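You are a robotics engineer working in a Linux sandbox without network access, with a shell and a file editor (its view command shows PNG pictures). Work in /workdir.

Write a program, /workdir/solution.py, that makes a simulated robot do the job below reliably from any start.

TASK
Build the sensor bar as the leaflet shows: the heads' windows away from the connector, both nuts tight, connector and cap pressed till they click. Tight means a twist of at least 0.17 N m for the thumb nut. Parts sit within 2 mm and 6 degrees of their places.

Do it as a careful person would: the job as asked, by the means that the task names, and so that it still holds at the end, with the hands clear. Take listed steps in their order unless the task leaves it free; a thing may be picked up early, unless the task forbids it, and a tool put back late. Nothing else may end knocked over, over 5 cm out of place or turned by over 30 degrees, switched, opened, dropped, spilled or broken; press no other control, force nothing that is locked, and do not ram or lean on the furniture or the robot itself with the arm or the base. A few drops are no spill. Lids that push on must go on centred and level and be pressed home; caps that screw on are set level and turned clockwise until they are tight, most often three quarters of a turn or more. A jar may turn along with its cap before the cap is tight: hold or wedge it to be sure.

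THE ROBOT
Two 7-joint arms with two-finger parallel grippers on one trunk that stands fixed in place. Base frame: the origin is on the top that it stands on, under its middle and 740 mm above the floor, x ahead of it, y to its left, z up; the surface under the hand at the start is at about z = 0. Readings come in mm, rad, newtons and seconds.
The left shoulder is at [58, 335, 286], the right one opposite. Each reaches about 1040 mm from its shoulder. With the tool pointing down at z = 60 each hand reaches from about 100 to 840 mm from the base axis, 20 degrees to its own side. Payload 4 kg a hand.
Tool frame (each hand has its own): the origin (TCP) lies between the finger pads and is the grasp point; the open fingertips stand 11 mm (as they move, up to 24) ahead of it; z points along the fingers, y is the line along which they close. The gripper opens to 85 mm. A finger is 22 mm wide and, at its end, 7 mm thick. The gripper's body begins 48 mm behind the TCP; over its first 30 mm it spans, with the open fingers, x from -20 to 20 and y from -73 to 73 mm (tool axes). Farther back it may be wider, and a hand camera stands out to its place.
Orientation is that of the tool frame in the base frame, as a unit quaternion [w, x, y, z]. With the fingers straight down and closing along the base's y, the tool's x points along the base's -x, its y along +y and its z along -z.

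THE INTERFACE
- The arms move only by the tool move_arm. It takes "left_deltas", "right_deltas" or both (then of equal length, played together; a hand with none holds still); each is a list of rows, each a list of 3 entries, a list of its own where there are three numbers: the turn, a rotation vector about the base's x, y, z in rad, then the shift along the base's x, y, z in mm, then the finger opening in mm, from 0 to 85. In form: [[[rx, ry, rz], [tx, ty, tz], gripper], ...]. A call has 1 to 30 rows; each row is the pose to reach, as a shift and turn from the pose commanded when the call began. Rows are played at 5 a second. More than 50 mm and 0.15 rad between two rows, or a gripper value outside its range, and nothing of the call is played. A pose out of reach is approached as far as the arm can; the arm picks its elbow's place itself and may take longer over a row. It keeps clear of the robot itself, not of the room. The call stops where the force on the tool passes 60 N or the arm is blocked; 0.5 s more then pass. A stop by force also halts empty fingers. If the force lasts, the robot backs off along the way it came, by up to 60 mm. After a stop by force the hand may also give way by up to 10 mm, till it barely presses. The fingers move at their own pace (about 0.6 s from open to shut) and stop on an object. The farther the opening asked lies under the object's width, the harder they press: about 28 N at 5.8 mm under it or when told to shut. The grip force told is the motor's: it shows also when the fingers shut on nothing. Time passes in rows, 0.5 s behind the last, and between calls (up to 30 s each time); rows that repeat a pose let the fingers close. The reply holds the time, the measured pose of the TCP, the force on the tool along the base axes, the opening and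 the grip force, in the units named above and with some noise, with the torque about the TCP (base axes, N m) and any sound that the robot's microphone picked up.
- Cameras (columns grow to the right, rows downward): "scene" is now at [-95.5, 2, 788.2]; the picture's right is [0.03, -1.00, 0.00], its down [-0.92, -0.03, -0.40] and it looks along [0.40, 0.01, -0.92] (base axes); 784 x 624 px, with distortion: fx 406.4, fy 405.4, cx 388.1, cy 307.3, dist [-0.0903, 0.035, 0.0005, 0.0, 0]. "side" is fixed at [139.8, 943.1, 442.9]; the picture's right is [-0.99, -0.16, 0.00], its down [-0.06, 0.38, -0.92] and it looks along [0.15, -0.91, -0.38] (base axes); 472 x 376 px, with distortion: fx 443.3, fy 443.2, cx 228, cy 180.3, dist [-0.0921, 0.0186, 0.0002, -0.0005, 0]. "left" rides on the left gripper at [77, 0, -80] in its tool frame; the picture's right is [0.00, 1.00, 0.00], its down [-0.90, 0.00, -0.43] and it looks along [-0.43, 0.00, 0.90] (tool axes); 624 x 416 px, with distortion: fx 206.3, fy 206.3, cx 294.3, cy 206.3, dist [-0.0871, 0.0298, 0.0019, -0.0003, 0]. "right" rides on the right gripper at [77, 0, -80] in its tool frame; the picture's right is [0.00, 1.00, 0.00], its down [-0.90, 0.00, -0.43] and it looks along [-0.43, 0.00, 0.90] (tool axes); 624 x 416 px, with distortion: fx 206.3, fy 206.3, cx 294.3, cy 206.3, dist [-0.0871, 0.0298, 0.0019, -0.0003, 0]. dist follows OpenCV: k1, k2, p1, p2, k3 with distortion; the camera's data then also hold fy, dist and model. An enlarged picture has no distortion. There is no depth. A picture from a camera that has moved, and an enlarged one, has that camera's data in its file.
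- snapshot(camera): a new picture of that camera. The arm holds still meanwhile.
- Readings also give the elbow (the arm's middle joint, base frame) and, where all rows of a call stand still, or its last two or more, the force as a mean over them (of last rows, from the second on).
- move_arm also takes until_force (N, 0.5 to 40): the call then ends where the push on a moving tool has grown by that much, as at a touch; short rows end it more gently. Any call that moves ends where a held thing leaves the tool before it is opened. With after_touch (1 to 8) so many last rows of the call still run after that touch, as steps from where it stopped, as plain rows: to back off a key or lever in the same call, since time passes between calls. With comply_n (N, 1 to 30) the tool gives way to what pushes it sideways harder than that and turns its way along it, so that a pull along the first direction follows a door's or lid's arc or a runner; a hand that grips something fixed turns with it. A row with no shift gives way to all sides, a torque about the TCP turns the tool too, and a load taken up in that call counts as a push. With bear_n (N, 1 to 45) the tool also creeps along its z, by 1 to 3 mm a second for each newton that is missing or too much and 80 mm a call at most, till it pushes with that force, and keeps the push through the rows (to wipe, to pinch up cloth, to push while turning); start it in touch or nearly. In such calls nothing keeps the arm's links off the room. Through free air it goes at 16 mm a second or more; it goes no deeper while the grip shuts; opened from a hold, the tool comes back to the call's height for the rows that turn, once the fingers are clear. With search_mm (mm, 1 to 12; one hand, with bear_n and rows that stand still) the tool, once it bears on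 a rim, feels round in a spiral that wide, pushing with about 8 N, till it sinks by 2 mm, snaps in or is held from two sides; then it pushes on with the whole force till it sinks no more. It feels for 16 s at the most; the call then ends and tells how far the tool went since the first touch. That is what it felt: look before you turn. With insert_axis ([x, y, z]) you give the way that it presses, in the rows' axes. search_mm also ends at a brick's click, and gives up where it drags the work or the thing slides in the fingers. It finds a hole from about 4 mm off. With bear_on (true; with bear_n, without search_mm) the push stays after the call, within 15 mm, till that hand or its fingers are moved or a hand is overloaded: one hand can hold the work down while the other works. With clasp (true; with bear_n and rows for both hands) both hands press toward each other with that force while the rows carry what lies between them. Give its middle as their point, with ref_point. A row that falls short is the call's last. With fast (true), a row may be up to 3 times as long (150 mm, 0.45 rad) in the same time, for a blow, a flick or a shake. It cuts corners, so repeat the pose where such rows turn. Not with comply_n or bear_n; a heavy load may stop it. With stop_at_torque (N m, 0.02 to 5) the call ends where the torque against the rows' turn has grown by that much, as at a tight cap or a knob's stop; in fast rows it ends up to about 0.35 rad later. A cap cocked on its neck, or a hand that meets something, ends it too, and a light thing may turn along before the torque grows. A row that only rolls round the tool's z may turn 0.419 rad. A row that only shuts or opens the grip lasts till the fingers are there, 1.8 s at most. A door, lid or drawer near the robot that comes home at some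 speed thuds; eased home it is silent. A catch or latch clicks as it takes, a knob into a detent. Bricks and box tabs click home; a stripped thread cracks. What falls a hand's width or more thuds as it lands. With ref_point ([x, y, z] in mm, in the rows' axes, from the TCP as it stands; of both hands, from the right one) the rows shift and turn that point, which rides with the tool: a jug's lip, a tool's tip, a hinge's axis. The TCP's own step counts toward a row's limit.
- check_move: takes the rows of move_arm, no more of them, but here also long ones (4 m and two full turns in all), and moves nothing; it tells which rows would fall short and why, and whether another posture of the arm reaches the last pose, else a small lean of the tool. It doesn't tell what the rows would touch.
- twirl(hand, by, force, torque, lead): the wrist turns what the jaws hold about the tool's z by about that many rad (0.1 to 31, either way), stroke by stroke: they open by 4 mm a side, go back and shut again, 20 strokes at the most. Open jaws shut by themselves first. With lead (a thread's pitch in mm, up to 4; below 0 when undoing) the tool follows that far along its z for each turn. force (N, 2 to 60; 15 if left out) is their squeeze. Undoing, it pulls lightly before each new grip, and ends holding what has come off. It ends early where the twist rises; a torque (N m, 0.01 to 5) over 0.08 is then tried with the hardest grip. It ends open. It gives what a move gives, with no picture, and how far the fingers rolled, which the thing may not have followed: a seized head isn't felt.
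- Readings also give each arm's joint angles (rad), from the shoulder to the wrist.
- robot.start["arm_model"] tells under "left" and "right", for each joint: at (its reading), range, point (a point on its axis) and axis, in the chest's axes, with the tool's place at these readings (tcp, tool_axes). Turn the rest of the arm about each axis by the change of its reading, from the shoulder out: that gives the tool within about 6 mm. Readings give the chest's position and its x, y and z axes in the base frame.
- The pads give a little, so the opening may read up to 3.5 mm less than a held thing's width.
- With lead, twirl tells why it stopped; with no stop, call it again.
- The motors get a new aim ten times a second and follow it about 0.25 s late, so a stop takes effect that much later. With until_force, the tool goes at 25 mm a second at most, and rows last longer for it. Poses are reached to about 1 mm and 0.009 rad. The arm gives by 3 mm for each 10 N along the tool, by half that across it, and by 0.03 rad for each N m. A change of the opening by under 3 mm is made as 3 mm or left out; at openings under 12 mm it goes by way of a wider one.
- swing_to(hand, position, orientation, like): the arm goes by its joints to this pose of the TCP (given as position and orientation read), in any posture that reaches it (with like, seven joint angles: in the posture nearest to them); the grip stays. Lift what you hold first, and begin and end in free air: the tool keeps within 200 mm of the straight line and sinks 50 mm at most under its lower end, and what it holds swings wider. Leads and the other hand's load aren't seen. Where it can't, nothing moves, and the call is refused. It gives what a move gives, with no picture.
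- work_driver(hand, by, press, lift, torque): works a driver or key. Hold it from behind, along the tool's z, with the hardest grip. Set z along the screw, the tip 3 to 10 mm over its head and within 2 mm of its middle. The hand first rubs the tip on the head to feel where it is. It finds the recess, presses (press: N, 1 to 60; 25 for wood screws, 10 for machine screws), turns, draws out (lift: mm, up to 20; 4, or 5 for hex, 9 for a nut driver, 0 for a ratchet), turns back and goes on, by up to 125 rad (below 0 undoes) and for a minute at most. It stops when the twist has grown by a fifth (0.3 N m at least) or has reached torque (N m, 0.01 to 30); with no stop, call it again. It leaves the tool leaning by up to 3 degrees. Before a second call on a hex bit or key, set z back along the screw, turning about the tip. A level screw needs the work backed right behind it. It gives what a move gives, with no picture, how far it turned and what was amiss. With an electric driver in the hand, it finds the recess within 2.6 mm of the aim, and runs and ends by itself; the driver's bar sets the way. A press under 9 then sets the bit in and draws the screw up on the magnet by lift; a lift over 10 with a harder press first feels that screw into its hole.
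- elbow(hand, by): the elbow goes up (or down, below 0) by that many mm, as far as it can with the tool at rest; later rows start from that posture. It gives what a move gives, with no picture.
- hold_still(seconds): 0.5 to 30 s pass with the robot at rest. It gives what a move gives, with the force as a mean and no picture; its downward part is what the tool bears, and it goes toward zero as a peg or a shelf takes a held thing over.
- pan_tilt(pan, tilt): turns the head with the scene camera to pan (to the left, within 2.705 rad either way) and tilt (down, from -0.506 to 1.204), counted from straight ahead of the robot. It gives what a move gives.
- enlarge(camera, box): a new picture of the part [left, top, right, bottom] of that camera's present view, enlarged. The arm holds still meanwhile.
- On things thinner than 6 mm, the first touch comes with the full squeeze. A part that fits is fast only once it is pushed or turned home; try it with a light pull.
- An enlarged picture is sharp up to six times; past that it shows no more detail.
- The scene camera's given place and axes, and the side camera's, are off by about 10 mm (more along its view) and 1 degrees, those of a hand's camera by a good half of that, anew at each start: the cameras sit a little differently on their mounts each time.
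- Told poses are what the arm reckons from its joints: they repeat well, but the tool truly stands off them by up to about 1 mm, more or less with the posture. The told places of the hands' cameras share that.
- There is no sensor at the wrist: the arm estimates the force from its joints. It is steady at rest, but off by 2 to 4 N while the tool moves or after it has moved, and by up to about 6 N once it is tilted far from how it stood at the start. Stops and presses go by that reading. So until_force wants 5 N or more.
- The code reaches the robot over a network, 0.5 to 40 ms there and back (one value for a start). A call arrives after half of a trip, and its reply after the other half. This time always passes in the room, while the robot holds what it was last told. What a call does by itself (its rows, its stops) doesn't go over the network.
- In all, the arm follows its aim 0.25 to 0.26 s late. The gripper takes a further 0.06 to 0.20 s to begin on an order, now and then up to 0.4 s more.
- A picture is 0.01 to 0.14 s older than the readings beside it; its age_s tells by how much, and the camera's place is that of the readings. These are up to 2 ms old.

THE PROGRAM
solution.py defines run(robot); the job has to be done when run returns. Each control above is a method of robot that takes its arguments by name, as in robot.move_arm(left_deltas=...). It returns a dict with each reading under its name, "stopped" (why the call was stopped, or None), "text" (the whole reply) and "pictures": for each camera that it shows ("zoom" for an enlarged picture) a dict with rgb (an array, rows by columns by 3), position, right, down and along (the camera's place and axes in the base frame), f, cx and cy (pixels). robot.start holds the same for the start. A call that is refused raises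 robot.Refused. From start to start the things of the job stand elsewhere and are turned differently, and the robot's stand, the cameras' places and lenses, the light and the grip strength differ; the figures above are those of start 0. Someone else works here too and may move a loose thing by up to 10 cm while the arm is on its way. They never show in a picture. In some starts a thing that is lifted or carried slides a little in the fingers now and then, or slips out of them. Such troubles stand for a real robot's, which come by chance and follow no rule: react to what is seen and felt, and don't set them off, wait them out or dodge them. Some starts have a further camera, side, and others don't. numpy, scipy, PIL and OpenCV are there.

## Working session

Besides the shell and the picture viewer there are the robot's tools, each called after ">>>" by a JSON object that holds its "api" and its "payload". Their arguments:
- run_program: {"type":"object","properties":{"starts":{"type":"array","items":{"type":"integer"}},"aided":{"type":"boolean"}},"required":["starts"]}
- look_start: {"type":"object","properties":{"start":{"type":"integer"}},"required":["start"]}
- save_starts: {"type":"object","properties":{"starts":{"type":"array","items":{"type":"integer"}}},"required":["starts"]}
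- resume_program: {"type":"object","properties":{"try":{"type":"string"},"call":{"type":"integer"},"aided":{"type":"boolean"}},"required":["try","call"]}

Start 0 reads:
clock: 0.0
left_position: [490.9, 232.7, 268.6]
left_orientation: [-0.001, 0.001, 1.0, 0.0]
left_force: [0.0, 0.0, 0.0]
left_moment: [0.0, 0.0, 0.0]
left_opening: 85.1
left_grasp_force: 0.2
left_joint angles: [-0.333, 0.483, -0.852, 1.531, 0.37, 1.3, 2.581]
left_elbow: [238.2, 400.0, 661.0]
right_position: [480.8, -253.5, 307.8]
right_orientation: [0.001, 0.0, 1.0, 0.001]
right_force: [0.0, 0.0, 0.0]
right_moment: [0.0, 0.0, 0.0]
right_opening: 85.1
right_grasp_force: 0.0
right_joint angles: [-0.546, 0.536, -1.185, 1.484, 0.497, 1.454, 2.494]
right_elbow: [234.9, -447.0, 650.8]
chest position: [-0.0, 0.1, 285.8]
chest axes: [[1.0, 0.0004, 0.0], [-0.0004, 1.0, 0.0], [0.0, 0.0, 1.0]]
head pan, tilt: [0.031, 1.164]
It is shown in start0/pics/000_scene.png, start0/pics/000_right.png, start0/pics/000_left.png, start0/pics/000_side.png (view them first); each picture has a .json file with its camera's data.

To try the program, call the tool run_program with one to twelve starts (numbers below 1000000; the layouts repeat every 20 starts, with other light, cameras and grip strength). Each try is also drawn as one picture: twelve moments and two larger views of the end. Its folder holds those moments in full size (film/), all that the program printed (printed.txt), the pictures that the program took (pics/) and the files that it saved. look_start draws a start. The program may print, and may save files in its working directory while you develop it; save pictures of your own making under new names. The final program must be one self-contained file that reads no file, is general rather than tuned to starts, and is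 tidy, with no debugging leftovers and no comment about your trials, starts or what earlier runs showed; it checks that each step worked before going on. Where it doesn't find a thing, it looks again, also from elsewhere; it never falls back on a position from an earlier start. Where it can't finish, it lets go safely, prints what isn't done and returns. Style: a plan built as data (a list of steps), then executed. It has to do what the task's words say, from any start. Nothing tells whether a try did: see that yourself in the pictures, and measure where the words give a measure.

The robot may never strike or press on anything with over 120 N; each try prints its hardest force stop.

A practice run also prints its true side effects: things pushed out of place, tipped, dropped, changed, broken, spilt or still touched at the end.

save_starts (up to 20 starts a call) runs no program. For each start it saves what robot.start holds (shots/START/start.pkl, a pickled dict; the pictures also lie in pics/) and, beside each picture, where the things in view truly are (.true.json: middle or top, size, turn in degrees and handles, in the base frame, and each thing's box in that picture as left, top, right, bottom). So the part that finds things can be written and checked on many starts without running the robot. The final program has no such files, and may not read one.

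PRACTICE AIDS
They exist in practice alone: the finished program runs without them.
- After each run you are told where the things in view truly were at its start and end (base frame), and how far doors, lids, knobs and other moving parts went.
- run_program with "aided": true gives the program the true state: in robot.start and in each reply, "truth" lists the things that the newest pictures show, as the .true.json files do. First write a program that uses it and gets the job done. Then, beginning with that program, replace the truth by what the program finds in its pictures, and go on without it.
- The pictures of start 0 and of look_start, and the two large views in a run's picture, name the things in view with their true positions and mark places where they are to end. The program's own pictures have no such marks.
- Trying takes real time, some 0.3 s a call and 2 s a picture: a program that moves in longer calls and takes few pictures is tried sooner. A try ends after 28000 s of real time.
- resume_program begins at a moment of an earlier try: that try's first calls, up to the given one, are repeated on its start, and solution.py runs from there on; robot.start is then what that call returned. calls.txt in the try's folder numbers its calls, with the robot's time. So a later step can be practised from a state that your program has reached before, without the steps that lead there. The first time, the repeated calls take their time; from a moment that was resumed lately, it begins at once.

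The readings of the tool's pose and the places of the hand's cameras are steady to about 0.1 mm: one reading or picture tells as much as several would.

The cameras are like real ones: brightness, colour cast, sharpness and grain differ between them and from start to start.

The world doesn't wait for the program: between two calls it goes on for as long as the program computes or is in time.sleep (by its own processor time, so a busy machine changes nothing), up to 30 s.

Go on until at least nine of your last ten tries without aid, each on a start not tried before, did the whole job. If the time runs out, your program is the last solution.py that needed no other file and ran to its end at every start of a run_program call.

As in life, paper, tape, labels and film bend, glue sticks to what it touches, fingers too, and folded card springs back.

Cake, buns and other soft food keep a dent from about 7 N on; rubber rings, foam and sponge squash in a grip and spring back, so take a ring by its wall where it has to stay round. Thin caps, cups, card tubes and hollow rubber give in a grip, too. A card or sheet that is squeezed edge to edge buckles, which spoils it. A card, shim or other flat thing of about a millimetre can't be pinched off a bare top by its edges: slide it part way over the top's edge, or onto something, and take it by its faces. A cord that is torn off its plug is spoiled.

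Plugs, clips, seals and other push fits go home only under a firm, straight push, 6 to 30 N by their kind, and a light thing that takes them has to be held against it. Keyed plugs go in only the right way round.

```bash
cd /workdir; ls -laR . | head -60; for f in start0/pics/*.json; do echo $f; cat $f; echo; done; nproc; free -g; python3 -c "import cv2, numpy, scipy; print(cv2.__version__, numpy.__version__, scipy.__version__)"
```

```text
.:
total 16
drwxr-xr-x  4 agent agent 4096 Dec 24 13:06 .
drwxr-xr-x 22 root  root  4096 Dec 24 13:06 ..
drwxr-xr-x  2 agent agent 4096 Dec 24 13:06 pics
drwxr-xr-x  3 agent agent 4096 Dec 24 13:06 start0

./pics:
total 8
drwxr-xr-x 2 agent agent 4096 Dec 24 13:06 .
drwxr-xr-x 4 agent agent 4096 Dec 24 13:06 ..

./start0:
total 12
drwxr-xr-x 3 agent agent 4096 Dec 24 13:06 .
drwxr-xr-x 4 agent agent 4096 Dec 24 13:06 ..
drwxr-xr-x 2 agent agent 4096 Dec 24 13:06 pics

./start0/pics:
total 1620
drwxr-xr-x 2 agent agent   4096 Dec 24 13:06 .
drwxr-xr-x 3 agent agent   4096 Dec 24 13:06 ..
-rw-r--r-- 1 agent agent    271 Jan  1  1970 000_left.json
-rw-r--r-- 1 agent agent 341379 Jan  1  1970 000_left.png
-rw-r--r-- 1 agent agent    269 Jan  1  1970 000_right.json
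-rw-r--r-- 1 agent agent 361426 Jan  1  1970 000_right.png
-rw-r--r-- 1 agent agent    267 Jan  1  1970 000_scene.json
-rw-r--r-- 1 agent agent 684554 Jan  1  1970 000_scene.png
-rw-r--r-- 1 agent agent    275 Jan  1  1970 000_side.json
-rw-r--r-- 1 agent agent 235241 Jan  1  1970 000_side.png
start0/pics/000_left.json
{"position": [413.9, 232.6, 348.5], "right": [0.0026, 1.0, 0.0002], "down": [0.9033, -0.0024, 0.4289], "along": [0.4289, -0.001, -0.9033], "f": 206.3, "cx": 294.3, "cy": 206.3, "fy": 206.3, "dist": [-0.0871, 0.0298, 0.0019, -0.0003, 0], "model": "radial", "age_s": 0.043}
start0/pics/000_right.json
{"position": [404.2, -253.3, 388.4], "right": [0.001, 1.0, 0.0013], "down": [0.902, -0.0015, 0.4316], "along": [0.4316, 0.0007, -0.902], "f": 206.3, "cx": 294.3, "cy": 206.3, "fy": 206.3, "dist": [-0.0871, 0.0298, 0.0019, -0.0003, 0], "model": "radial", "age_s": 0.043}
start0/pics/000_scene.json
{"position": [-95.5, 2.0, 788.2], "right": [0.0319, -0.9995, 0.0], "down": [-0.9179, -0.0293, -0.3957], "along": [0.3955, 0.0126, -0.9184], "f": 406.4, "cx": 388.1, "cy": 307.3, "fy": 405.4, "dist": [-0.0903, 0.035, 0.0005, 0.0, 0], "model": "radial", "age_s": 0.024}
start0/pics/000_side.json
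{"position": [139.8, 943.1, 442.9], "right": [-0.9871, -0.1604, 0.0], "down": [-0.0614, 0.3781, -0.9237], "along": [0.1482, -0.9118, -0.3831], "f": 443.3, "cx": 228.0, "cy": 180.3, "fy": 443.2, "dist": [-0.0921, 0.0186, 0.0002, -0.0005, 0], "model": "radial", "age_s": 0.028}
2
               total        used        free      shared  buff/cache   available
Mem:               3           0           3           0           0           3
Swap:              0           0           0
4.12.0 2.3.5 1.16.1
```

View /workdir/start0/pics/000_scene.png

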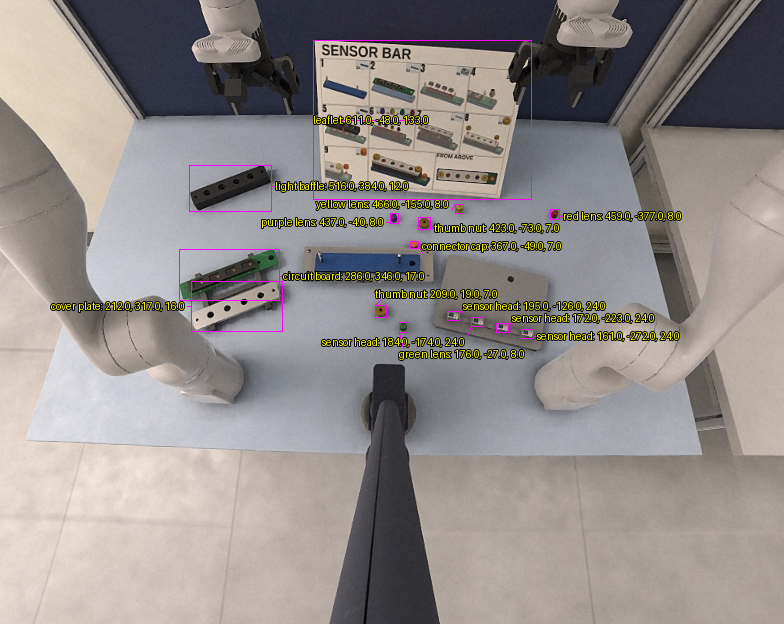

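View /workdir/start0/pics/000_right.png

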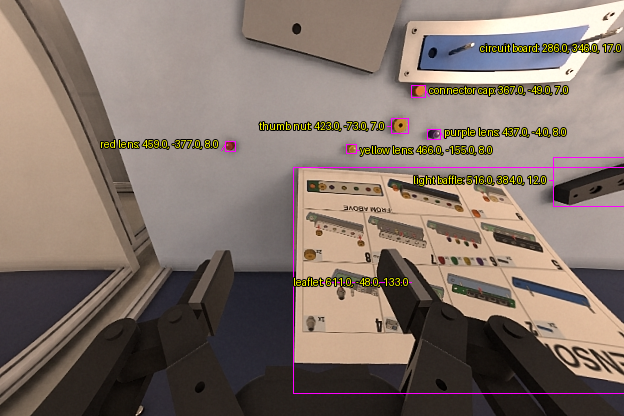

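View /workdir/start0/pics/000_left.png

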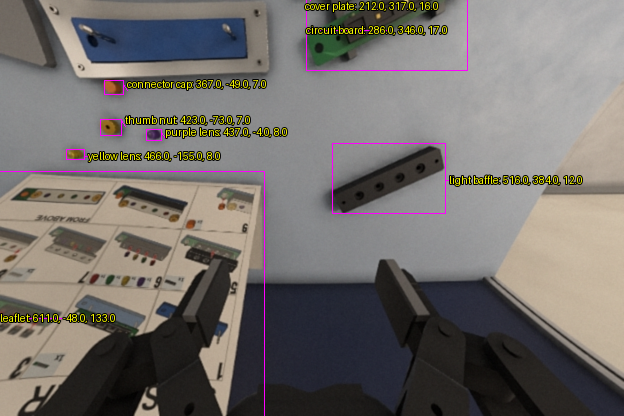

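View /workdir/start0/pics/000_side.png

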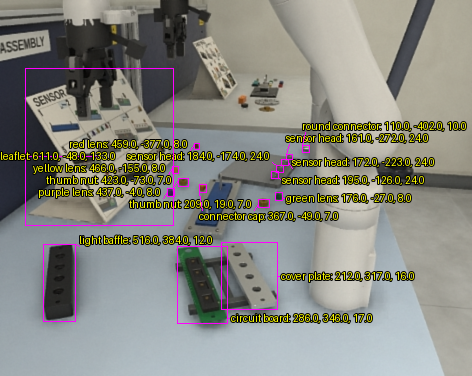

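```bash
cd /workdir; cat > solution.py <<'EOF'
import numpy as np, pickle
def run(robot):
    print({k:(v if k not in('pictures',) else list(v)) for k,v in robot.start.items()})
    print([m for m in dir(robot) if not m.startswith('_')])
    r=robot.enlarge(camera='scene', box=[305,35,535,205])
    print(r['text'])
    print({k:v for k,v in r['pictures']['zoom'].items() if k!='rgb'}, r['pictures']['zoom']['rgb'].shape)
    for b in ([315,55,420,115],[415,55,520,120],[315,100,420,155],[415,100,520,160],[315,140,420,195],[410,145,515,200],[170,235,300,335],[290,195,450,340],[425,245,560,355]):
        r=robot.enlarge(camera='scene', box=b)
        print(r['clock'], r['pictures']['zoom']['rgb'].shape)
EOF
```

```text
(no output)
```

>>> {"api": "run_program", "payload": {"starts": [0], "aided": true}}

```text
start 0: the program crashed; ended at 0 s after 2 calls; force stops 0; side effects: none; picture: runs/001_start0/film.png
truly, at the start (base frame, mm): circuit board middle [286.0, 346.0, 17.0], turned -65.0 degrees; light baffle middle [516.0, 384.0, 12.0], turned -63.0 degrees; cover plate middle [212.0, 317.0, 16.0], turned -65.0 degrees; sensor head middle [195.0, -126.0, 24.0], turned -103.0 degrees; red lens middle [459.0, -377.0, 8.0], turned -130.0 degrees; sensor head middle [184.0, -174.0, 24.0], turned -103.0 degrees; green lens middle [176.0, -27.0, 8.0], turned 98.0 degrees; sensor head middle [172.0, -223.0, 24.0], turned -103.0 degrees; yellow lens middle [466.0, -155.0, 8.0], turned 59.0 degrees; sensor head middle [161.0, -272.0, 24.0], turned -103.0 degrees; purple lens middle [437.0, -4.0, 8.0], turned -10.0 degrees; thumb nut middle [209.0, 19.0, 7.0], turned -9.0 degrees; thumb nut middle [423.0, -73.0, 7.0], turned 135.0 degrees; round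 connector middle [110.0, -402.0, 10.0], turned 4.0 degrees; connector cap middle [367.0, -49.0, 7.0], turned 179.0 degrees; leaflet middle [611.0, -48.0, 133.0], turned -94.0 degrees
truly, at the end (base frame, mm): circuit board middle [286.0, 346.0, 17.0], turned -65.0 degrees; light baffle middle [516.0, 384.0, 12.0], turned -63.0 degrees; cover plate middle [212.0, 317.0, 16.0], turned -65.0 degrees; sensor head middle [195.0, -126.0, 24.0], turned -103.0 degrees; red lens middle [459.0, -377.0, 8.0], turned -130.0 degrees; sensor head middle [184.0, -174.0, 24.0], turned -103.0 degrees; green lens middle [176.0, -27.0, 8.0], turned 98.0 degrees; sensor head middle [172.0, -223.0, 24.0], turned -103.0 degrees; yellow lens middle [466.0, -155.0, 8.0], turned 59.0 degrees; sensor head middle [161.0, -272.0, 24.0], turned -103.0 degrees; purple lens middle [437.0, -4.0, 8.0], turned -10.0 degrees; thumb nut middle [209.0, 19.0, 7.0], turned -9.0 degrees; thumb nut middle [423.0, -73.0, 7.0], turned 135.0 degrees; round connector middle [110.0, -402.0, 10.0], turned 4.0 degrees; connector cap middle [367.0, -49.0, 7.0], turned 179.0 degrees; leaflet middle [611.0, -48.0, 133.0], turned -94.0 degrees
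0, 14.0], 'yaw': 179.0, 'tilt': 0, 'foot_top_z': [0.0, 14.0]}, {'name': 'leaflet', 'centre': [611.0, -48.0, 133.0], 'size': [420.0, 193.0, 265.0], 'yaw': -94.0, 'tilt': 0, 'foot_top_z': [0.0, 265.0]}], 'pictures': ['scene', 'right', 'left', 'side'], 'arm_model': {'left': {'at': [-0.33318, 0.48346, -0.85242, 1.52996, 0.37088, 1.2994, 2.58099], 'range': [[-3.05433, 3.05433], [-2.19911, 2.19911], [-3.05433, 3.05433], [0.03491, 2.53073], [-3.05433, 3.05433], [-2.04204, 2.04204], [-3.05433, 3.05433]], 'point': [[60.0, 330.0, -128.3], [58.2, 335.1, 0.0], [148.6, 373.1, 186.3], [238.3, 399.7, 374.8], [405.4, 287.2, 320.9], [491.6, 232.6, 292.3], [491.1, 232.4, 124.9]], 'axis': [[0.0, 0.0, -1.0], [-0.3271, 0.945, 0.0], [0.4393, 0.152, 0.8854], [0.4146, 0.84, -0.35], [0.8142, -0.5142, -0.2695], [0.5337, 0.8457, -0.001], [-0.0019, 0.0, -1.0]], 'slides': [False, False, False, False, False, False, False], 'tcp': [490.9, 232.4, -17.2], 'tool_axes': [[-1.0, 0.0024, 0.0019], [0.0024, 1.0, 0.0], [-0.0019, 0.0, -1.0]]}, 'right': {'at': [-0.54629, 0.53617, -1.18578, 1.48301, 0.49672, 1.45334, 2.49425], 'range': [[-3.05433, 3.05433], [-2.19911, 2.19911], [-3.05433, 3.05433], [0.03491, 2.53073], [-3.05433, 3.05433], [-2.04204, 2.04204], [-3.05433, 3.05433]], 'point': [[60.0, -330.0, -128.3], [57.2, -334.6, 0.0], [145.7, -395.9, 180.9], [234.5, -447.0, 364.8], [396.6, -317.6, 343.7], [480.5, -254.1, 331.4], [480.5, -253.8, 163.9]], 'axis': [[0.0, 0.0, 1.0], [0.5196, 0.8544, 0.0], [-0.4365, 0.2654, -0.8597], [-0.4856, 0.7348, 0.4735], [-0.7928, -0.5985, 0.1157], [-0.6025, 0.7981, 0.0001], [-0.0011, -0.0009, 1.0]], 'slides': [False, False, False, False, False, False, False], 'tcp': [480.7, -253.7, 21.9], 'tool_axes': [[-1.0, 0.0007, -0.0011], [0.0007, 1.0, 0.0009], [0.0011, 0.0009, -1.0]]}}}
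['Refused', 'start']
3.26 times; it has an f, cx and cy of its own
{'position': array([-95.5,   2. , 788.2]), 'right': array([ 0.0315, -0.9995,  0.    ]), 'down': array([-0.9179, -0.0289, -0.3957]), 'along': array([ 0.3955,  0.0124, -0.9184]), 'f': 1326.6, 'cx': 282.3, 'cy': 949.5, 'age_s': 0.054} (630, 784, 3)
Traceback (most recent call last):
  File "solution.py", line 10, in run
    print(r['clock'], r['pictures']['zoom']['rgb'].shape)
          ~^^^^^^^^^
KeyError: 'clock'
```

>>> {"api": "save_starts", "payload": {"starts": [0,1,2,3,4,5,6,7,8,9,10,11,12,13,14,15,16,17,18,19]}}

```text
shots/0: start.pkl, pics/000_scene.true.json, pics/000_right.true.json, pics/000_left.true.json, pics/000_side.true.json
shots/1: start.pkl, pics/000_scene.true.json, pics/000_right.true.json, pics/000_left.true.json, pics/000_side.true.json
shots/2: start.pkl, pics/000_scene.true.json, pics/000_right.true.json, pics/000_left.true.json, pics/000_side.true.json
shots/3: start.pkl, pics/000_scene.true.json, pics/000_right.true.json, pics/000_left.true.json, pics/000_side.true.json
shots/4: start.pkl, pics/000_scene.true.json, pics/000_right.true.json, pics/000_left.true.json, pics/000_side.true.json
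shots/5: start.pkl, pics/000_scene.true.json, pics/000_right.true.json, pics/000_left.true.json, pics/000_side.true.json
shots/6: start.pkl, pics/000_scene.true.json, pics/000_right.true.json, pics/000_left.true.json, pics/000_side.true.json
shots/7: start.pkl, pics/000_scene.true.json, pics/000_right.true.json, pics/000_left.true.json, pics/000_side.true.json
shots/8: start.pkl, pics/000_scene.true.json, pics/000_right.true.json, pics/000_left.true.json, pics/000_side.true.json
shots/9: start.pkl, pics/000_scene.true.json, pics/000_right.true.json, pics/000_left.true.json, pics/000_side.true.json
shots/10: start.pkl, pics/000_scene.true.json, pics/000_right.true.json, pics/000_left.true.json, pics/000_side.true.json
shots/11: start.pkl, pics/000_scene.true.json, pics/000_right.true.json, pics/000_left.true.json, pics/000_side.true.json
shots/12: start.pkl, pics/000_scene.true.json, pics/000_right.true.json, pics/000_left.true.json, pics/000_side.true.json
shots/13: start.pkl, pics/000_scene.true.json, pics/000_right.true.json, pics/000_left.true.json, pics/000_side.true.json
shots/14: start.pkl, pics/000_scene.true.json, pics/000_right.true.json, pics/000_left.true.json, pics/000_side.true.json
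shots/15: start.pkl, pics/000_scene.true.json, pics/000_right.true.json, pics/000_left.true.json, pics/000_side.true.json
shots/16: start.pkl, pics/000_scene.true.json, pics/000_right.true.json, pics/000_left.true.json, pics/000_side.true.json
shots/17: start.pkl, pics/000_scene.true.json, pics/000_right.true.json, pics/000_left.true.json, pics/000_side.true.json
shots/18: start.pkl, pics/000_scene.true.json, pics/000_right.true.json, pics/000_left.true.json, pics/000_side.true.json
shots/19: start.pkl, pics/000_scene.true.json, pics/000_right.true.json, pics/000_left.true.json, pics/000_side.true.json
```

```bash
cd /workdir; ls -R runs | head -40; cat runs/001_start0/printed.txt | head -c 6000; echo; cat runs/001_start0/calls.txt; ls -R shots/0; cat shots/0/pics/000_scene.true.json
```

```text
runs:
001_start0

runs/001_start0:
calls.txt
film
film.png
pics
printed.txt
solution.py

runs/001_start0/film:
00_0s.png
01_0s.png
02_0s.png
03_0s.png
04_0s.png
05_0s.png
06_0s.png
07_0s.png
08_0s.png
09_0s.png
10_0s.png
11_0s.png

runs/001_start0/pics:
000_left.json
000_left.png
000_right.json
000_right.png
000_scene.json
000_scene.png
000_side.json
000_side.png
001_zoom.json
001_zoom.png
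002_zoom.json
002_zoom.png
{'stopped': None, 'text': 'clock: 0.0\nleft_position: [490.9, 232.7, 268.6]\nleft_orientation: [-0.001, 0.001, 1.0, 0.0]\nleft_force: [0.0, 0.0, 0.0]\nleft_moment: [0.0, 0.0, 0.0]\nleft_opening: 85.1\nleft_grasp_force: 0.2\nleft_joint angles: [-0.333, 0.483, -0.852, 1.531, 0.37, 1.3, 2.581]\nleft_elbow: [238.2, 400.0, 661.0]\nright_position: [480.8, -253.5, 307.8]\nright_orientation: [0.001, 0.0, 1.0, 0.001]\nright_force: [0.0, 0.0, 0.0]\nright_moment: [0.0, 0.0, 0.0]\nright_opening: 85.1\nright_grasp_force: 0.0\nright_joint angles: [-0.546, 0.536, -1.185, 1.484, 0.497, 1.454, 2.494]\nright_elbow: [234.9, -447.0, 650.8]\nchest position: [-0.0, 0.1, 285.8]\nchest axes: [[1.0, 0.0004, 0.0], [-0.0004, 1.0, 0.0], [0.0, 0.0, 1.0]]\nhead pan, tilt: [0.031, 1.164]', 'clock': 0.0, 'left_position': [490.9, 232.7, 268.6], 'left_orientation': [-0.001, 0.001, 1.0, 0.0], 'left_force': [0.0, 0.0, 0.0], 'left_moment': [0.0, 0.0, 0.0], 'left_opening': 85.1, 'left_grasp_force': 0.2, 'left_joint angles': [-0.333, 0.483, -0.852, 1.531, 0.37, 1.3, 2.581], 'left_elbow': [238.2, 400.0, 661.0], 'right_position': [480.8, -253.5, 307.8], 'right_orientation': [0.001, 0.0, 1.0, 0.001], 'right_force': [0.0, 0.0, 0.0], 'right_moment': [0.0, 0.0, 0.0], 'right_opening': 85.1, 'right_grasp_force': 0.0, 'right_joint angles': [-0.546, 0.536, -1.185, 1.484, 0.497, 1.454, 2.494], 'right_elbow': [234.9, -447.0, 650.8], 'chest position': [-0.0, 0.1, 285.8], 'chest axes': [[1.0, 0.0004, 0.0], [-0.0004, 1.0, 0.0], [0.0, 0.0, 1.0]], 'head pan, tilt': [0.031, 1.164], 'truth': [{'name': 'circuit board', 'centre': [286.0, 346.0, 17.0], 'size': [214.0, 40.0, 10.0], 'yaw': -65.0, 'tilt': 0, 'foot_top_z': [12.0, 22.0]}, {'name': 'light baffle', 'centre': [516.0, 384.0, 12.0], 'size': [184.0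, 40.0, 24.0], 'yaw': -63.0, 'tilt': 0, 'foot_top_z': [0.0, 24.0]}, {'name': 'cover plate', 'centre': [212.0, 317.0, 16.0], 'size': [184.0, 40.0, 8.0], 'yaw': -65.0, 'tilt': 0, 'foot_top_z': [12.0, 20.0]}, {'name': 'sensor head', 'centre': [195.0, -126.0, 24.0], 'size': [21.0, 13.0, 10.0], 'yaw': -103.0, 'tilt': 0, 'foot_top_z': [19.0, 29.0]}, {'name': 'red lens', 'centre': [459.0, -377.0, 8.0], 'size': [16.0, 16.0, 16.0], 'yaw': -130.0, 'tilt': 0, 'foot_top_z': [0.0, 16.0]}, {'name': 'sensor head', 'centre': [184.0, -174.0, 24.0], 'size': [21.0, 13.0, 10.0], 'yaw': -103.0, 'tilt': 0, 'foot_top_z': [19.0, 29.0]}, {'name': 'green lens', 'centre': [176.0, -27.0, 8.0], 'size': [16.0, 16.0, 16.0], 'yaw': 98.0, 'tilt': 0, 'foot_top_z': [0.0, 16.0]}, {'name': 'sensor head', 'centre': [172.0, -223.0, 24.0], 'size': [21.0, 13.0, 10.0], 'yaw': -103.0, 'tilt': 0, 'foot_top_z': [19.0, 29.0]}, {'name': 'yellow lens', 'centre': [466.0, -155.0, 8.0], 'size': [16.0, 16.0, 16.0], 'yaw': 59.0, 'tilt': 0, 'foot_top_z': [0.0, 16.0]}, {'name': 'sensor head', 'centre': [161.0, -272.0, 24.0], 'size': [21.0, 13.0, 10.0], 'yaw': -103.0, 'tilt': 0, 'foot_top_z': [19.0, 29.0]}, {'name': 'purple lens', 'centre': [437.0, -4.0, 8.0], 'size': [16.0, 16.0, 16.0], 'yaw': -10.0, 'tilt': 0, 'foot_top_z': [0.0, 16.0]}, {'name': 'thumb nut', 'centre': [209.0, 19.0, 7.0], 'size': [24.0, 24.0, 14.0], 'yaw': -9.0, 'tilt': 0, 'foot_top_z': [0.0, 14.0]}, {'name': 'thumb nut', 'centre': [423.0, -73.0, 7.0], 'size': [24.0, 24.0, 14.0], 'yaw': 135.0, 'tilt': 0, 'foot_top_z': [0.0, 14.0]}, {'name': 'round connector', 'centre': [110.0, -402.0, 10.0], 'size': [19.0, 19.0, 28.0], 'yaw': 4.0, 'tilt': 90, 'foot_top_z': [0.0, 19.0]}, {'name': 'connector cap', 'centre': [367.0, -49.0, 7.0], 'size': [17.0, 17.0, 14.0], 'yaw':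 179.0, 'tilt': 0, 'foot_top_z': [0.0, 14.0]}, {'name': 'leaflet', 'centre': [611.0, -48.0, 133.0], 'size': [420.0, 193.0, 265.0], 'yaw': -94.0, 'tilt': 0, 'foot_top_z': [0.0, 265.0]}], 'pictures': ['scene', 'right', 'left', 'side'], 'arm_model': {'left': {'at': [-0.33318, 0.48346, -0.85242, 1.52996, 0.37088, 1.2994, 2.58099], 'range': [[-3.05433, 3.05433], [-2.19911, 2.19911], [-3.05433, 3.05433], [0.03491, 2.53073], [-3.05433, 3.05433], [-2.04204, 2.04204], [-3.05433, 3.05433]], 'point': [[60.0, 330.0, -128.3], [58.2, 335.1, 0.0], [148.6, 373.1, 186.3], [238.3, 399.7, 374.8], [405.4, 287.2, 320.9], [491.6, 232.6, 292.3], [491.1, 232.4, 124.9]], 'axis': [[0.0, 0.0, -1.0], [-0.3271, 0.945, 0.0], [0.4393, 0.152, 0.8854], [0.4146, 0.84, -0.35], [0.8142, -0.5142, -0.2695], [0.5337, 0.8457, -0.001], [-0.0019, 0.0, -1.0]], 'slides': [False, False, False, False, False, False, False], 'tcp': [490.9, 232.4, -17.2], 'tool_axes': [[-1.0, 0.0024, 0.0019], [0.0024, 1.0, 0.0], [-0.0019, 0.0, -1.0]]}, 'right': {'at': [-0.54629, 0.53617, -1.18578, 1.48301, 0.49672, 1.45334, 2.49425], 'range': [[-3.05433, 3.05433], [-2.19911, 2.19911], [-3.05433, 3.05433], [0.03491, 2.53073], [-3.05433, 3.05433], [-2.04204, 2.04204], [-3.05433, 3.05433]], 'point': [[60.0, -330.0, -128.3], [57.2, -334.6, 0.0], [145.7, -395.9, 180.9], [234.5, -447.0, 364.8], [396.6, -317.6, 343.7], [480.5, -254.1, 331.4], [480.5, -253.8, 163.9]], 'axis': [[0.0, 0.0, 1.0], [0.5196, 0.8544, 0.0], [-0.4365, 0.2654, -0.8597], [-0.4856, 0.7348, 0.4735], [-0.7928, -0.5985, 0.1157], [-0.6025, 0.7981, 0.0001], [-0.0011, -0.0009, 1.0]], 'slides': [False, False, False, False, False, False, False], 'tcp': [480.7, -253.7, 21.9], 'tool_axes': [[-1.0, 0.0007, -0.0011], [0.0007, 1.0, 0.0009], [0.0011, 0.0009, -1.0]]}}}
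['Refused', 'start']
3.26 times; it has an f, cx and cy of its own
{'position': array([-95.5,   2. , 788.2]), 'right': array([ 0.0315, -0.9995,  0.    ]), 'down': array([-0.9179, -0.0289, -0.3957]), 'along': array([ 0.3955,  0.0124, -0.9184]), 'f': 1326.6, 'cx': 282.3, 'cy': 949.5, 'age_s': 0.054} (630, 784, 3)
Traceback (most recent call last):
  File "solution.py", line 10, in run
    print(r['clock'], r['pictures']
1 0.1 s enlarge
2 0.2 s enlarge
shots/0:
pics
start.pkl

shots/0/pics:
000_left.json
000_left.png
000_left.true.json
000_right.json
000_right.png
000_right.true.json
000_scene.json
000_scene.png
000_scene.true.json
000_side.json
000_side.png
000_side.true.json
{"time_s": 0.0, "things": [{"name": "circuit board", "centre": [286.0, 346.0, 17.0], "size": [214.0, 40.0, 10.0], "yaw": -65.0, "tilt": 0, "foot_top_z": [12.0, 22.0], "box": [179, 249, 279, 300]}, {"name": "light baffle", "centre": [516.0, 384.0, 12.0], "size": [184.0, 40.0, 24.0], "yaw": -63.0, "tilt": 0, "foot_top_z": [0.0, 24.0], "box": [189, 165, 271, 211]}, {"name": "cover plate", "centre": [212.0, 317.0, 16.0], "size": [184.0, 40.0, 8.0], "yaw": -65.0, "tilt": 0, "foot_top_z": [12.0, 20.0], "box": [191, 281, 282, 331]}, {"name": "sensor head", "centre": [195.0, -126.0, 24.0], "size": [21.0, 13.0, 10.0], "yaw": -103.0, "tilt": 0, "foot_top_z": [19.0, 29.0], "box": [447, 311, 459, 320]}, {"name": "red lens", "centre": [459.0, -377.0, 8.0], "size": [16.0, 16.0, 16.0], "yaw": -130.0, "tilt": 0, "foot_top_z": [0.0, 16.0], "box": [550, 209, 559, 219]}, {"name": "sensor head", "centre": [184.0, -174.0, 24.0], "size": [21.0, 13.0, 10.0], "yaw": -103.0, "tilt": 0, "foot_top_z": [19.0, 29.0], "box": [471, 317, 483, 326]}, {"name": "green lens", "centre": [176.0, -27.0, 8.0], "size": [16.0, 16.0, 16.0], "yaw":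 98.0, "tilt": 0, "foot_top_z": [0.0, 16.0], "box": [399, 322, 407, 332]}, {"name": "sensor head", "centre": [172.0, -223.0, 24.0], "size": [21.0, 13.0, 10.0], "yaw": -103.0, "tilt": 0, "foot_top_z": [19.0, 29.0], "box": [496, 323, 508, 332]}, {"name": "yellow lens", "centre": [466.0, -155.0, 8.0], "size": [16.0, 16.0, 16.0], "yaw": 59.0, "tilt": 0, "foot_top_z": [0.0, 16.0], "box": [455, 204, 463, 213]}, {"name": "sensor head", "centre": [161.0, -272.0, 24.0], "size": [21.0, 13.0, 10.0], "yaw": -103.0, "tilt": 0, "foot_top_z": [19.0, 29.0], "box": [521, 329, 533, 338]}, {"name": "purple lens", "centre": [437.0, -4.0, 8.0], "size": [16.0, 16.0, 16.0], "yaw": -10.0, "tilt": 0, "foot_top_z": [0.0, 16.0], "box": [390, 213, 398, 223]}, {"name": "thumb nut", "centre": [209.0, 19.0, 7.0], "size": [24.0, 24.0, 14.0], "yaw": -9.0, "tilt": 0, "foot_top_z": [0.0, 14.0], "box": [375, 305, 386, 317]}, {"name": "thumb nut", "centre": [423.0, -73.0, 7.0], "size": [24.0, 24.0, 14.0], "yaw": 135.0, "tilt": 0, "foot_top_z": [0.0, 14.0], "box": [418, 217, 430, 229]}, {"name": "round connector", "centre": [110.0, -402.0, 10.0], "size": [19.0, 19.0, 28.0], "yaw": 4.0, "tilt": 90, "foot_top_z": [0.0, 19.0]}, {"name": "connector cap", "centre": [367.0, -49.0, 7.0], "size": [17.0, 17.0, 14.0], "yaw": 179.0, "tilt": 0, "foot_top_z": [0.0, 14.0], "box": [410, 241, 418, 248]}, {"name": "leaflet", "centre": [611.0, -48.0, 133.0], "size": [420.0, 193.0, 265.0], "yaw": -94.0, "tilt": 0, "foot_top_z": [0.0, 265.0], "box": [313, 40, 531, 199]}]}
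```

```bash
cd /workdir; cat > solution.py <<'EOF'
import numpy as np, pickle
def run(robot):
    for b in ([305,35,535,205],[315,55,420,115],[415,55,520,120],[315,100,420,155],[415,100,520,160],[315,140,420,195],[410,145,515,200],[170,235,300,335],[290,195,450,340],[425,245,560,355]):
        r=robot.enlarge(camera='scene', box=b)
        print(list(r), r['text'], r['pictures']['zoom']['rgb'].shape)
EOF
cat > sheet.py <<'EOF'
import sys, cv2, numpy as np
def sheet(files, out, cols=3, w=None, crop=None):
    ims=[cv2.imread(f) if isinstance(f,str) else f for f in files]
    if crop: ims=[i[crop[1]:crop[3],crop[0]:crop[2]] for i in ims]
    if w: ims=[cv2.resize(i,(w,int(i.shape[0]*w/i.shape[1])),interpolation=cv2.INTER_AREA if w<i.shape[1] else cv2.INTER_CUBIC) for i in ims]
    H=max(i.shape[0] for i in ims); W=max(i.shape[1] for i in ims)
    rows=(len(ims)+cols-1)//cols
    S=np.zeros((rows*H,cols*W,3),np.uint8)
    for k,i in enumerate(ims):
        i=i.copy()
        if isinstance(files[k],str): cv2.putText(i,'/'.join(files[k].split('/')[-3:]),(3,12),0,0.4,(0,255,255),1)
        S[k//cols*H:k//cols*H+i.shape[0],k%cols*W:k%cols*W+i.shape[1]]=i
    cv2.imwrite(out,S)
if __name__=='__main__':
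    sheet(sys.argv[4:],sys.argv[1],int(sys.argv[2]),int(sys.argv[3]) or None)
EOF
mkdir -p v; python3 -c "
from sheet import *
sheet([f'shots/{i}/pics/000_scene.png' for i in range(0,9)],'v/a.png',3,None,(60,20,730,470))
sheet([f'shots/{i}/pics/000_scene.png' for i in range(9,20)],'v/b.png',3,None,(60,20,730,470))
"
```

```text
(no output)
```

>>> {"api": "run_program", "payload": {"starts": [0], "aided": true}}

```text
start 0: the program ran to its end; ended at 1 s after 10 calls; force stops 0; side effects: none; picture: runs/003_start0/film.png
truly, at the start (base frame, mm): circuit board middle [286.0, 346.0, 17.0], turned -65.0 degrees; light baffle middle [516.0, 384.0, 12.0], turned -63.0 degrees; cover plate middle [212.0, 317.0, 16.0], turned -65.0 degrees; sensor head middle [195.0, -126.0, 24.0], turned -103.0 degrees; red lens middle [459.0, -377.0, 8.0], turned -130.0 degrees; sensor head middle [184.0, -174.0, 24.0], turned -103.0 degrees; green lens middle [176.0, -27.0, 8.0], turned 98.0 degrees; sensor head middle [172.0, -223.0, 24.0], turned -103.0 degrees; yellow lens middle [466.0, -155.0, 8.0], turned 59.0 degrees; sensor head middle [161.0, -272.0, 24.0], turned -103.0 degrees; purple lens middle [437.0, -4.0, 8.0], turned -10.0 degrees; thumb nut middle [209.0, 19.0, 7.0], turned -9.0 degrees; thumb nut middle [423.0, -73.0, 7.0], turned 135.0 degrees; round connector middle [110.0, -402.0, 10.0], turned 4.0 degrees; connector cap middle [367.0, -49.0, 7.0], turned 179.0 degrees; leaflet middle [611.0, -48.0, 133.0], turned -94.0 degrees
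truly, at the end (base frame, mm): circuit board middle [286.0, 346.0, 17.0], turned -65.0 degrees; light baffle middle [516.0, 384.0, 12.0], turned -63.0 degrees; cover plate middle [212.0, 317.0, 16.0], turned -65.0 degrees; sensor head middle [195.0, -126.0, 24.0], turned -103.0 degrees; red lens middle [459.0, -377.0, 8.0], turned -130.0 degrees; sensor head middle [184.0, -174.0, 24.0], turned -103.0 degrees; green lens middle [176.0, -27.0, 8.0], turned 98.0 degrees; sensor head middle [172.0, -223.0, 24.0], turned -103.0 degrees; yellow lens middle [466.0, -155.0, 8.0], turned 59.0 degrees; sensor head middle [161.0, -272.0, 24.0], turned -103.0 degrees; purple lens middle [437.0, -4.0, 8.0], turned -10.0 degrees; thumb nut middle [209.0, 19.0, 7.0], turned -9.0 degrees; thumb nut middle [423.0, -73.0, 7.0], turned 135.0 degrees; round connector middle [110.0, -402.0, 10.0], turned 4.0 degrees; connector cap middle [367.0, -49.0, 7.0], turned 179.0 degrees; leaflet middle [611.0, -48.0, 133.0], turned -94.0 degrees
['stopped', 'text', '3.26 times; it has an f, cx and cy of its own', 'truth', 'pictures'] 3.26 times; it has an f, cx and cy of its own (630, 784, 3)
['stopped', 'text', '7.22 times; it has an f, cx and cy of its own', 'truth', 'pictures'] 7.22 times; it has an f, cx and cy of its own (630, 784, 3)
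['stopped', 'text', '7.14 times; it has an f, cx and cy of its own', 'truth', 'pictures'] 7.14 times; it has an f, cx and cy of its own (630, 784, 3)
['stopped', 'text', '7.28 times; it has an f, cx and cy of its own', 'truth', 'pictures'] 7.28 times; it has an f, cx and cy of its own (630, 784, 3)
['stopped', 'text', '7.21 times; it has an f, cx and cy of its own', 'truth', 'pictures'] 7.21 times; it has an f, cx and cy of its own (630, 784, 3)
['stopped', 'text', '7.34 times; it has an f, cx and cy of its own', 'truth', 'pictures'] 7.34 times; it has an f, cx and cy of its own (630, 784, 3)
['stopped', 'text', '7.28 times; it has an f, cx and cy of its own', 'truth', 'pictures'] 7.28 times; it has an f, cx and cy of its own (630, 784, 3)
['stopped', 'text', '5.78 times; it has an f, cx and cy of its own', 'truth', 'pictures'] 5.78 times; it has an f, cx and cy of its own (630, 784, 3)
['stopped', 'text', '4.29 times; it has an f, cx and cy of its own', 'truth', 'pictures'] 4.29 times; it has an f, cx and cy of its own (630, 784, 3)
['stopped', 'text', '5.61 times; it has an f, cx and cy of its own', 'truth', 'pictures'] 5.61 times; it has an f, cx and cy of its own (630, 784, 3)
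```

View /workdir/runs/001_start0/pics/001_zoom.png

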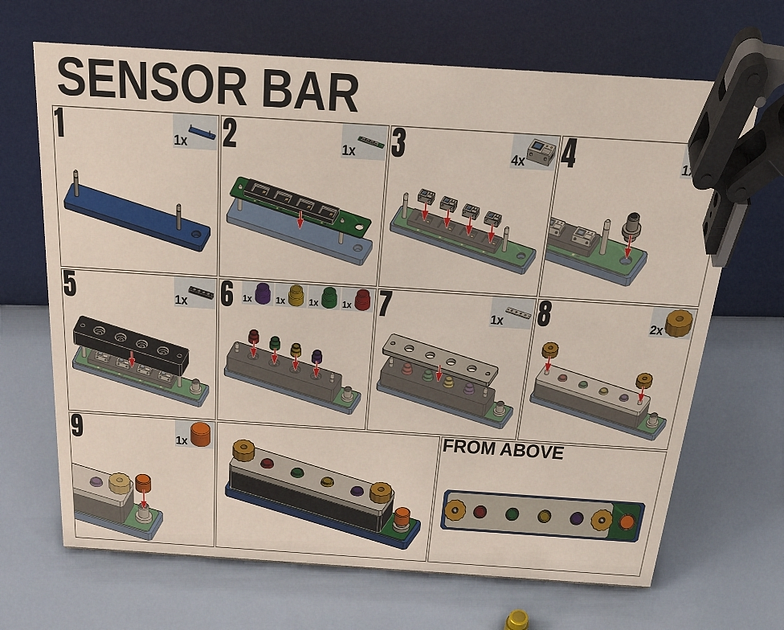

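View /workdir/v/a.png

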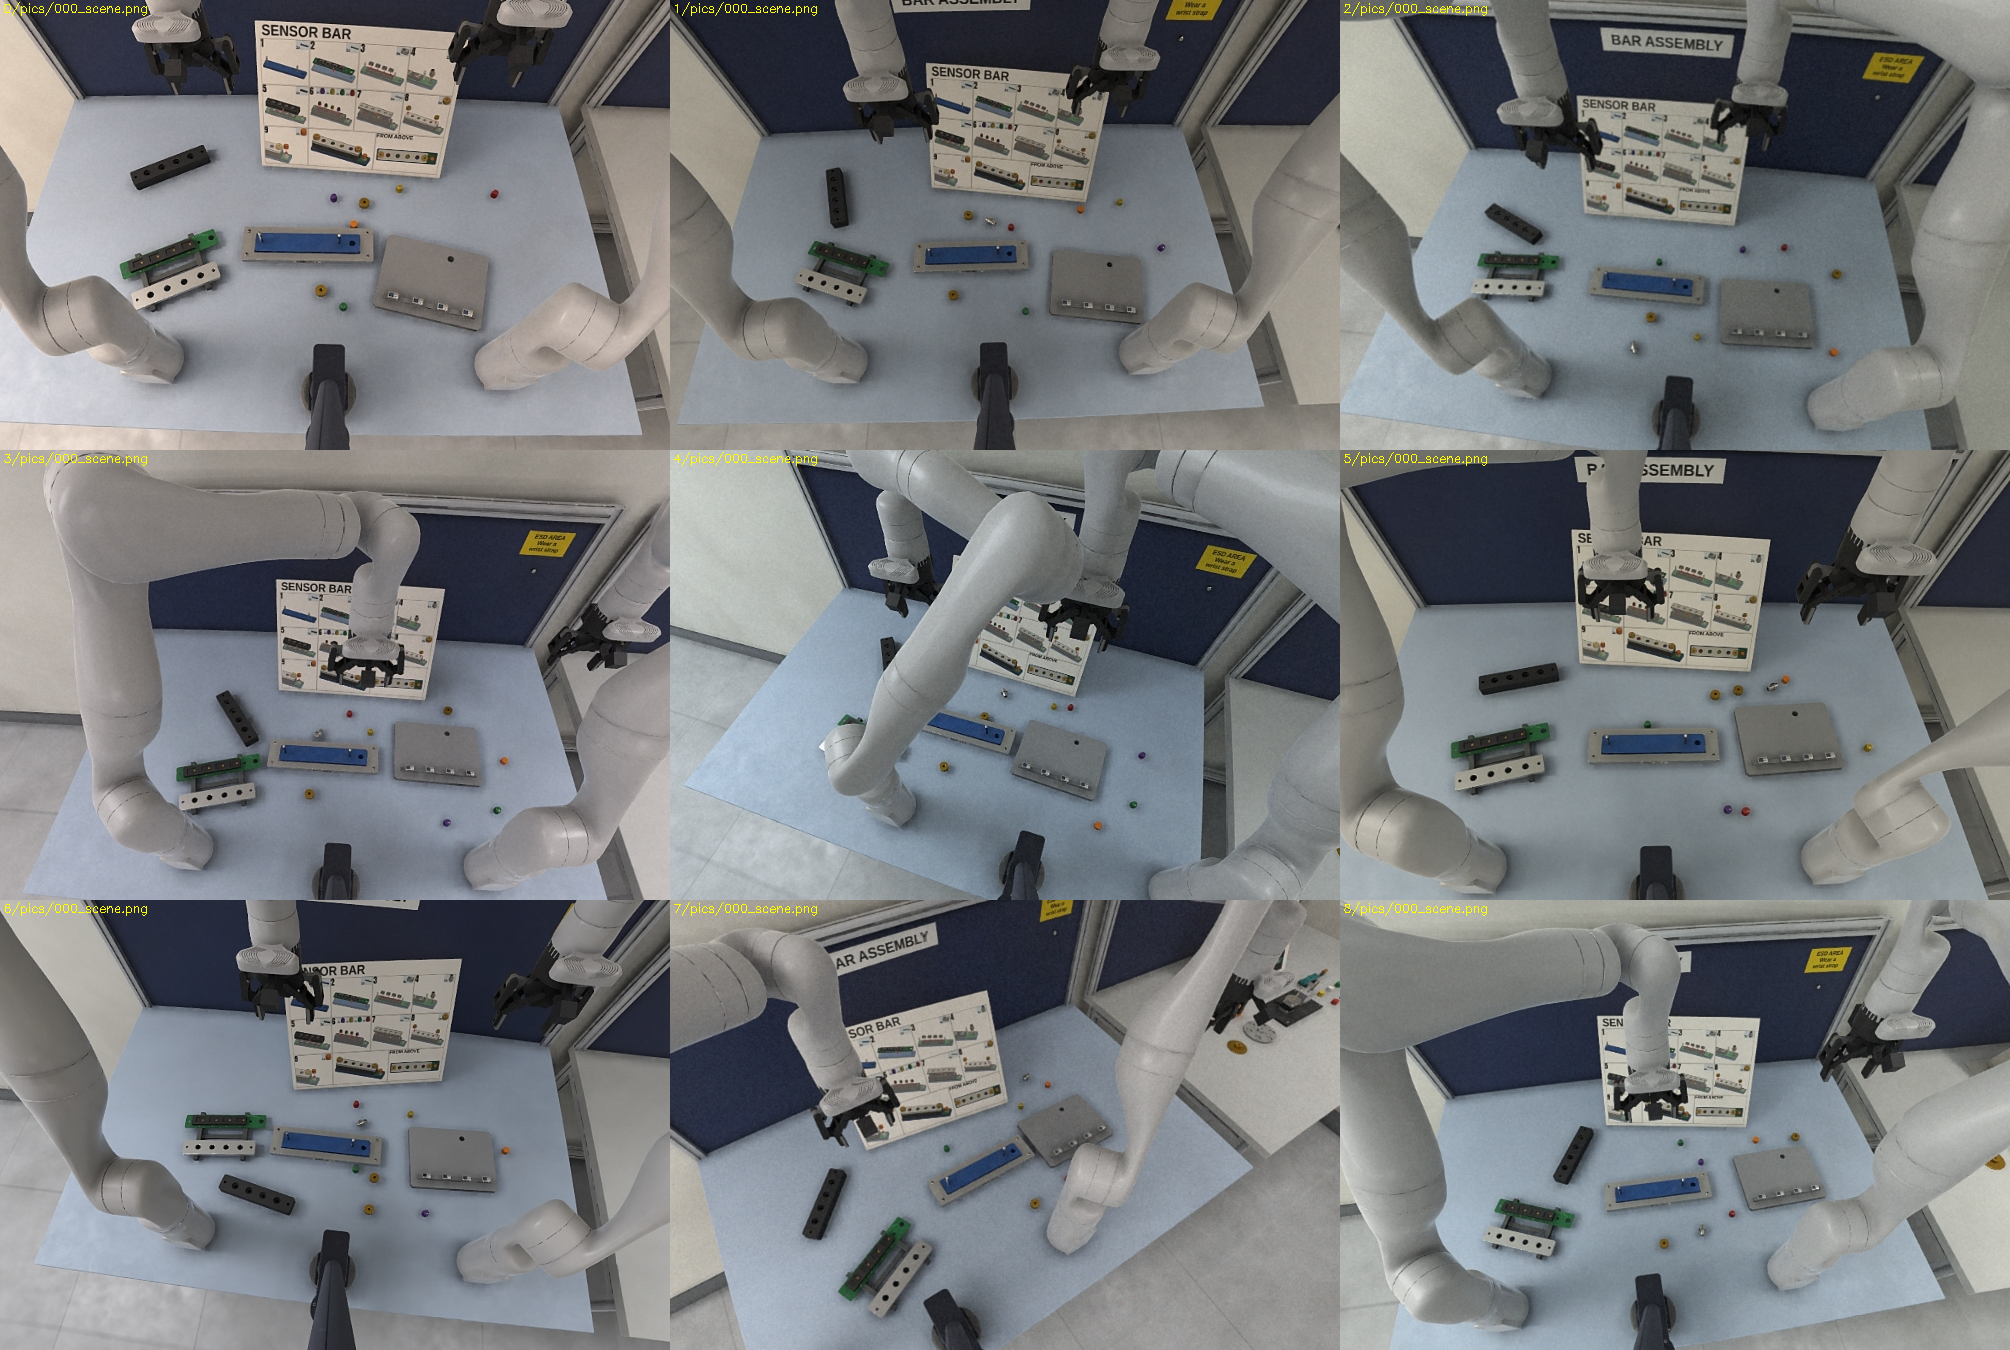

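```bash
cd /workdir; python3 sheet.py v/c.png 2 0 runs/003_start0/pics/00[2-5]_zoom.png;  python3 sheet.py v/d.png 2 0 runs/003_start0/pics/00[7-9]_zoom.png runs/003_start0/pics/010_zoom.png; ls runs
```

```text
001_start0
003_start0
```

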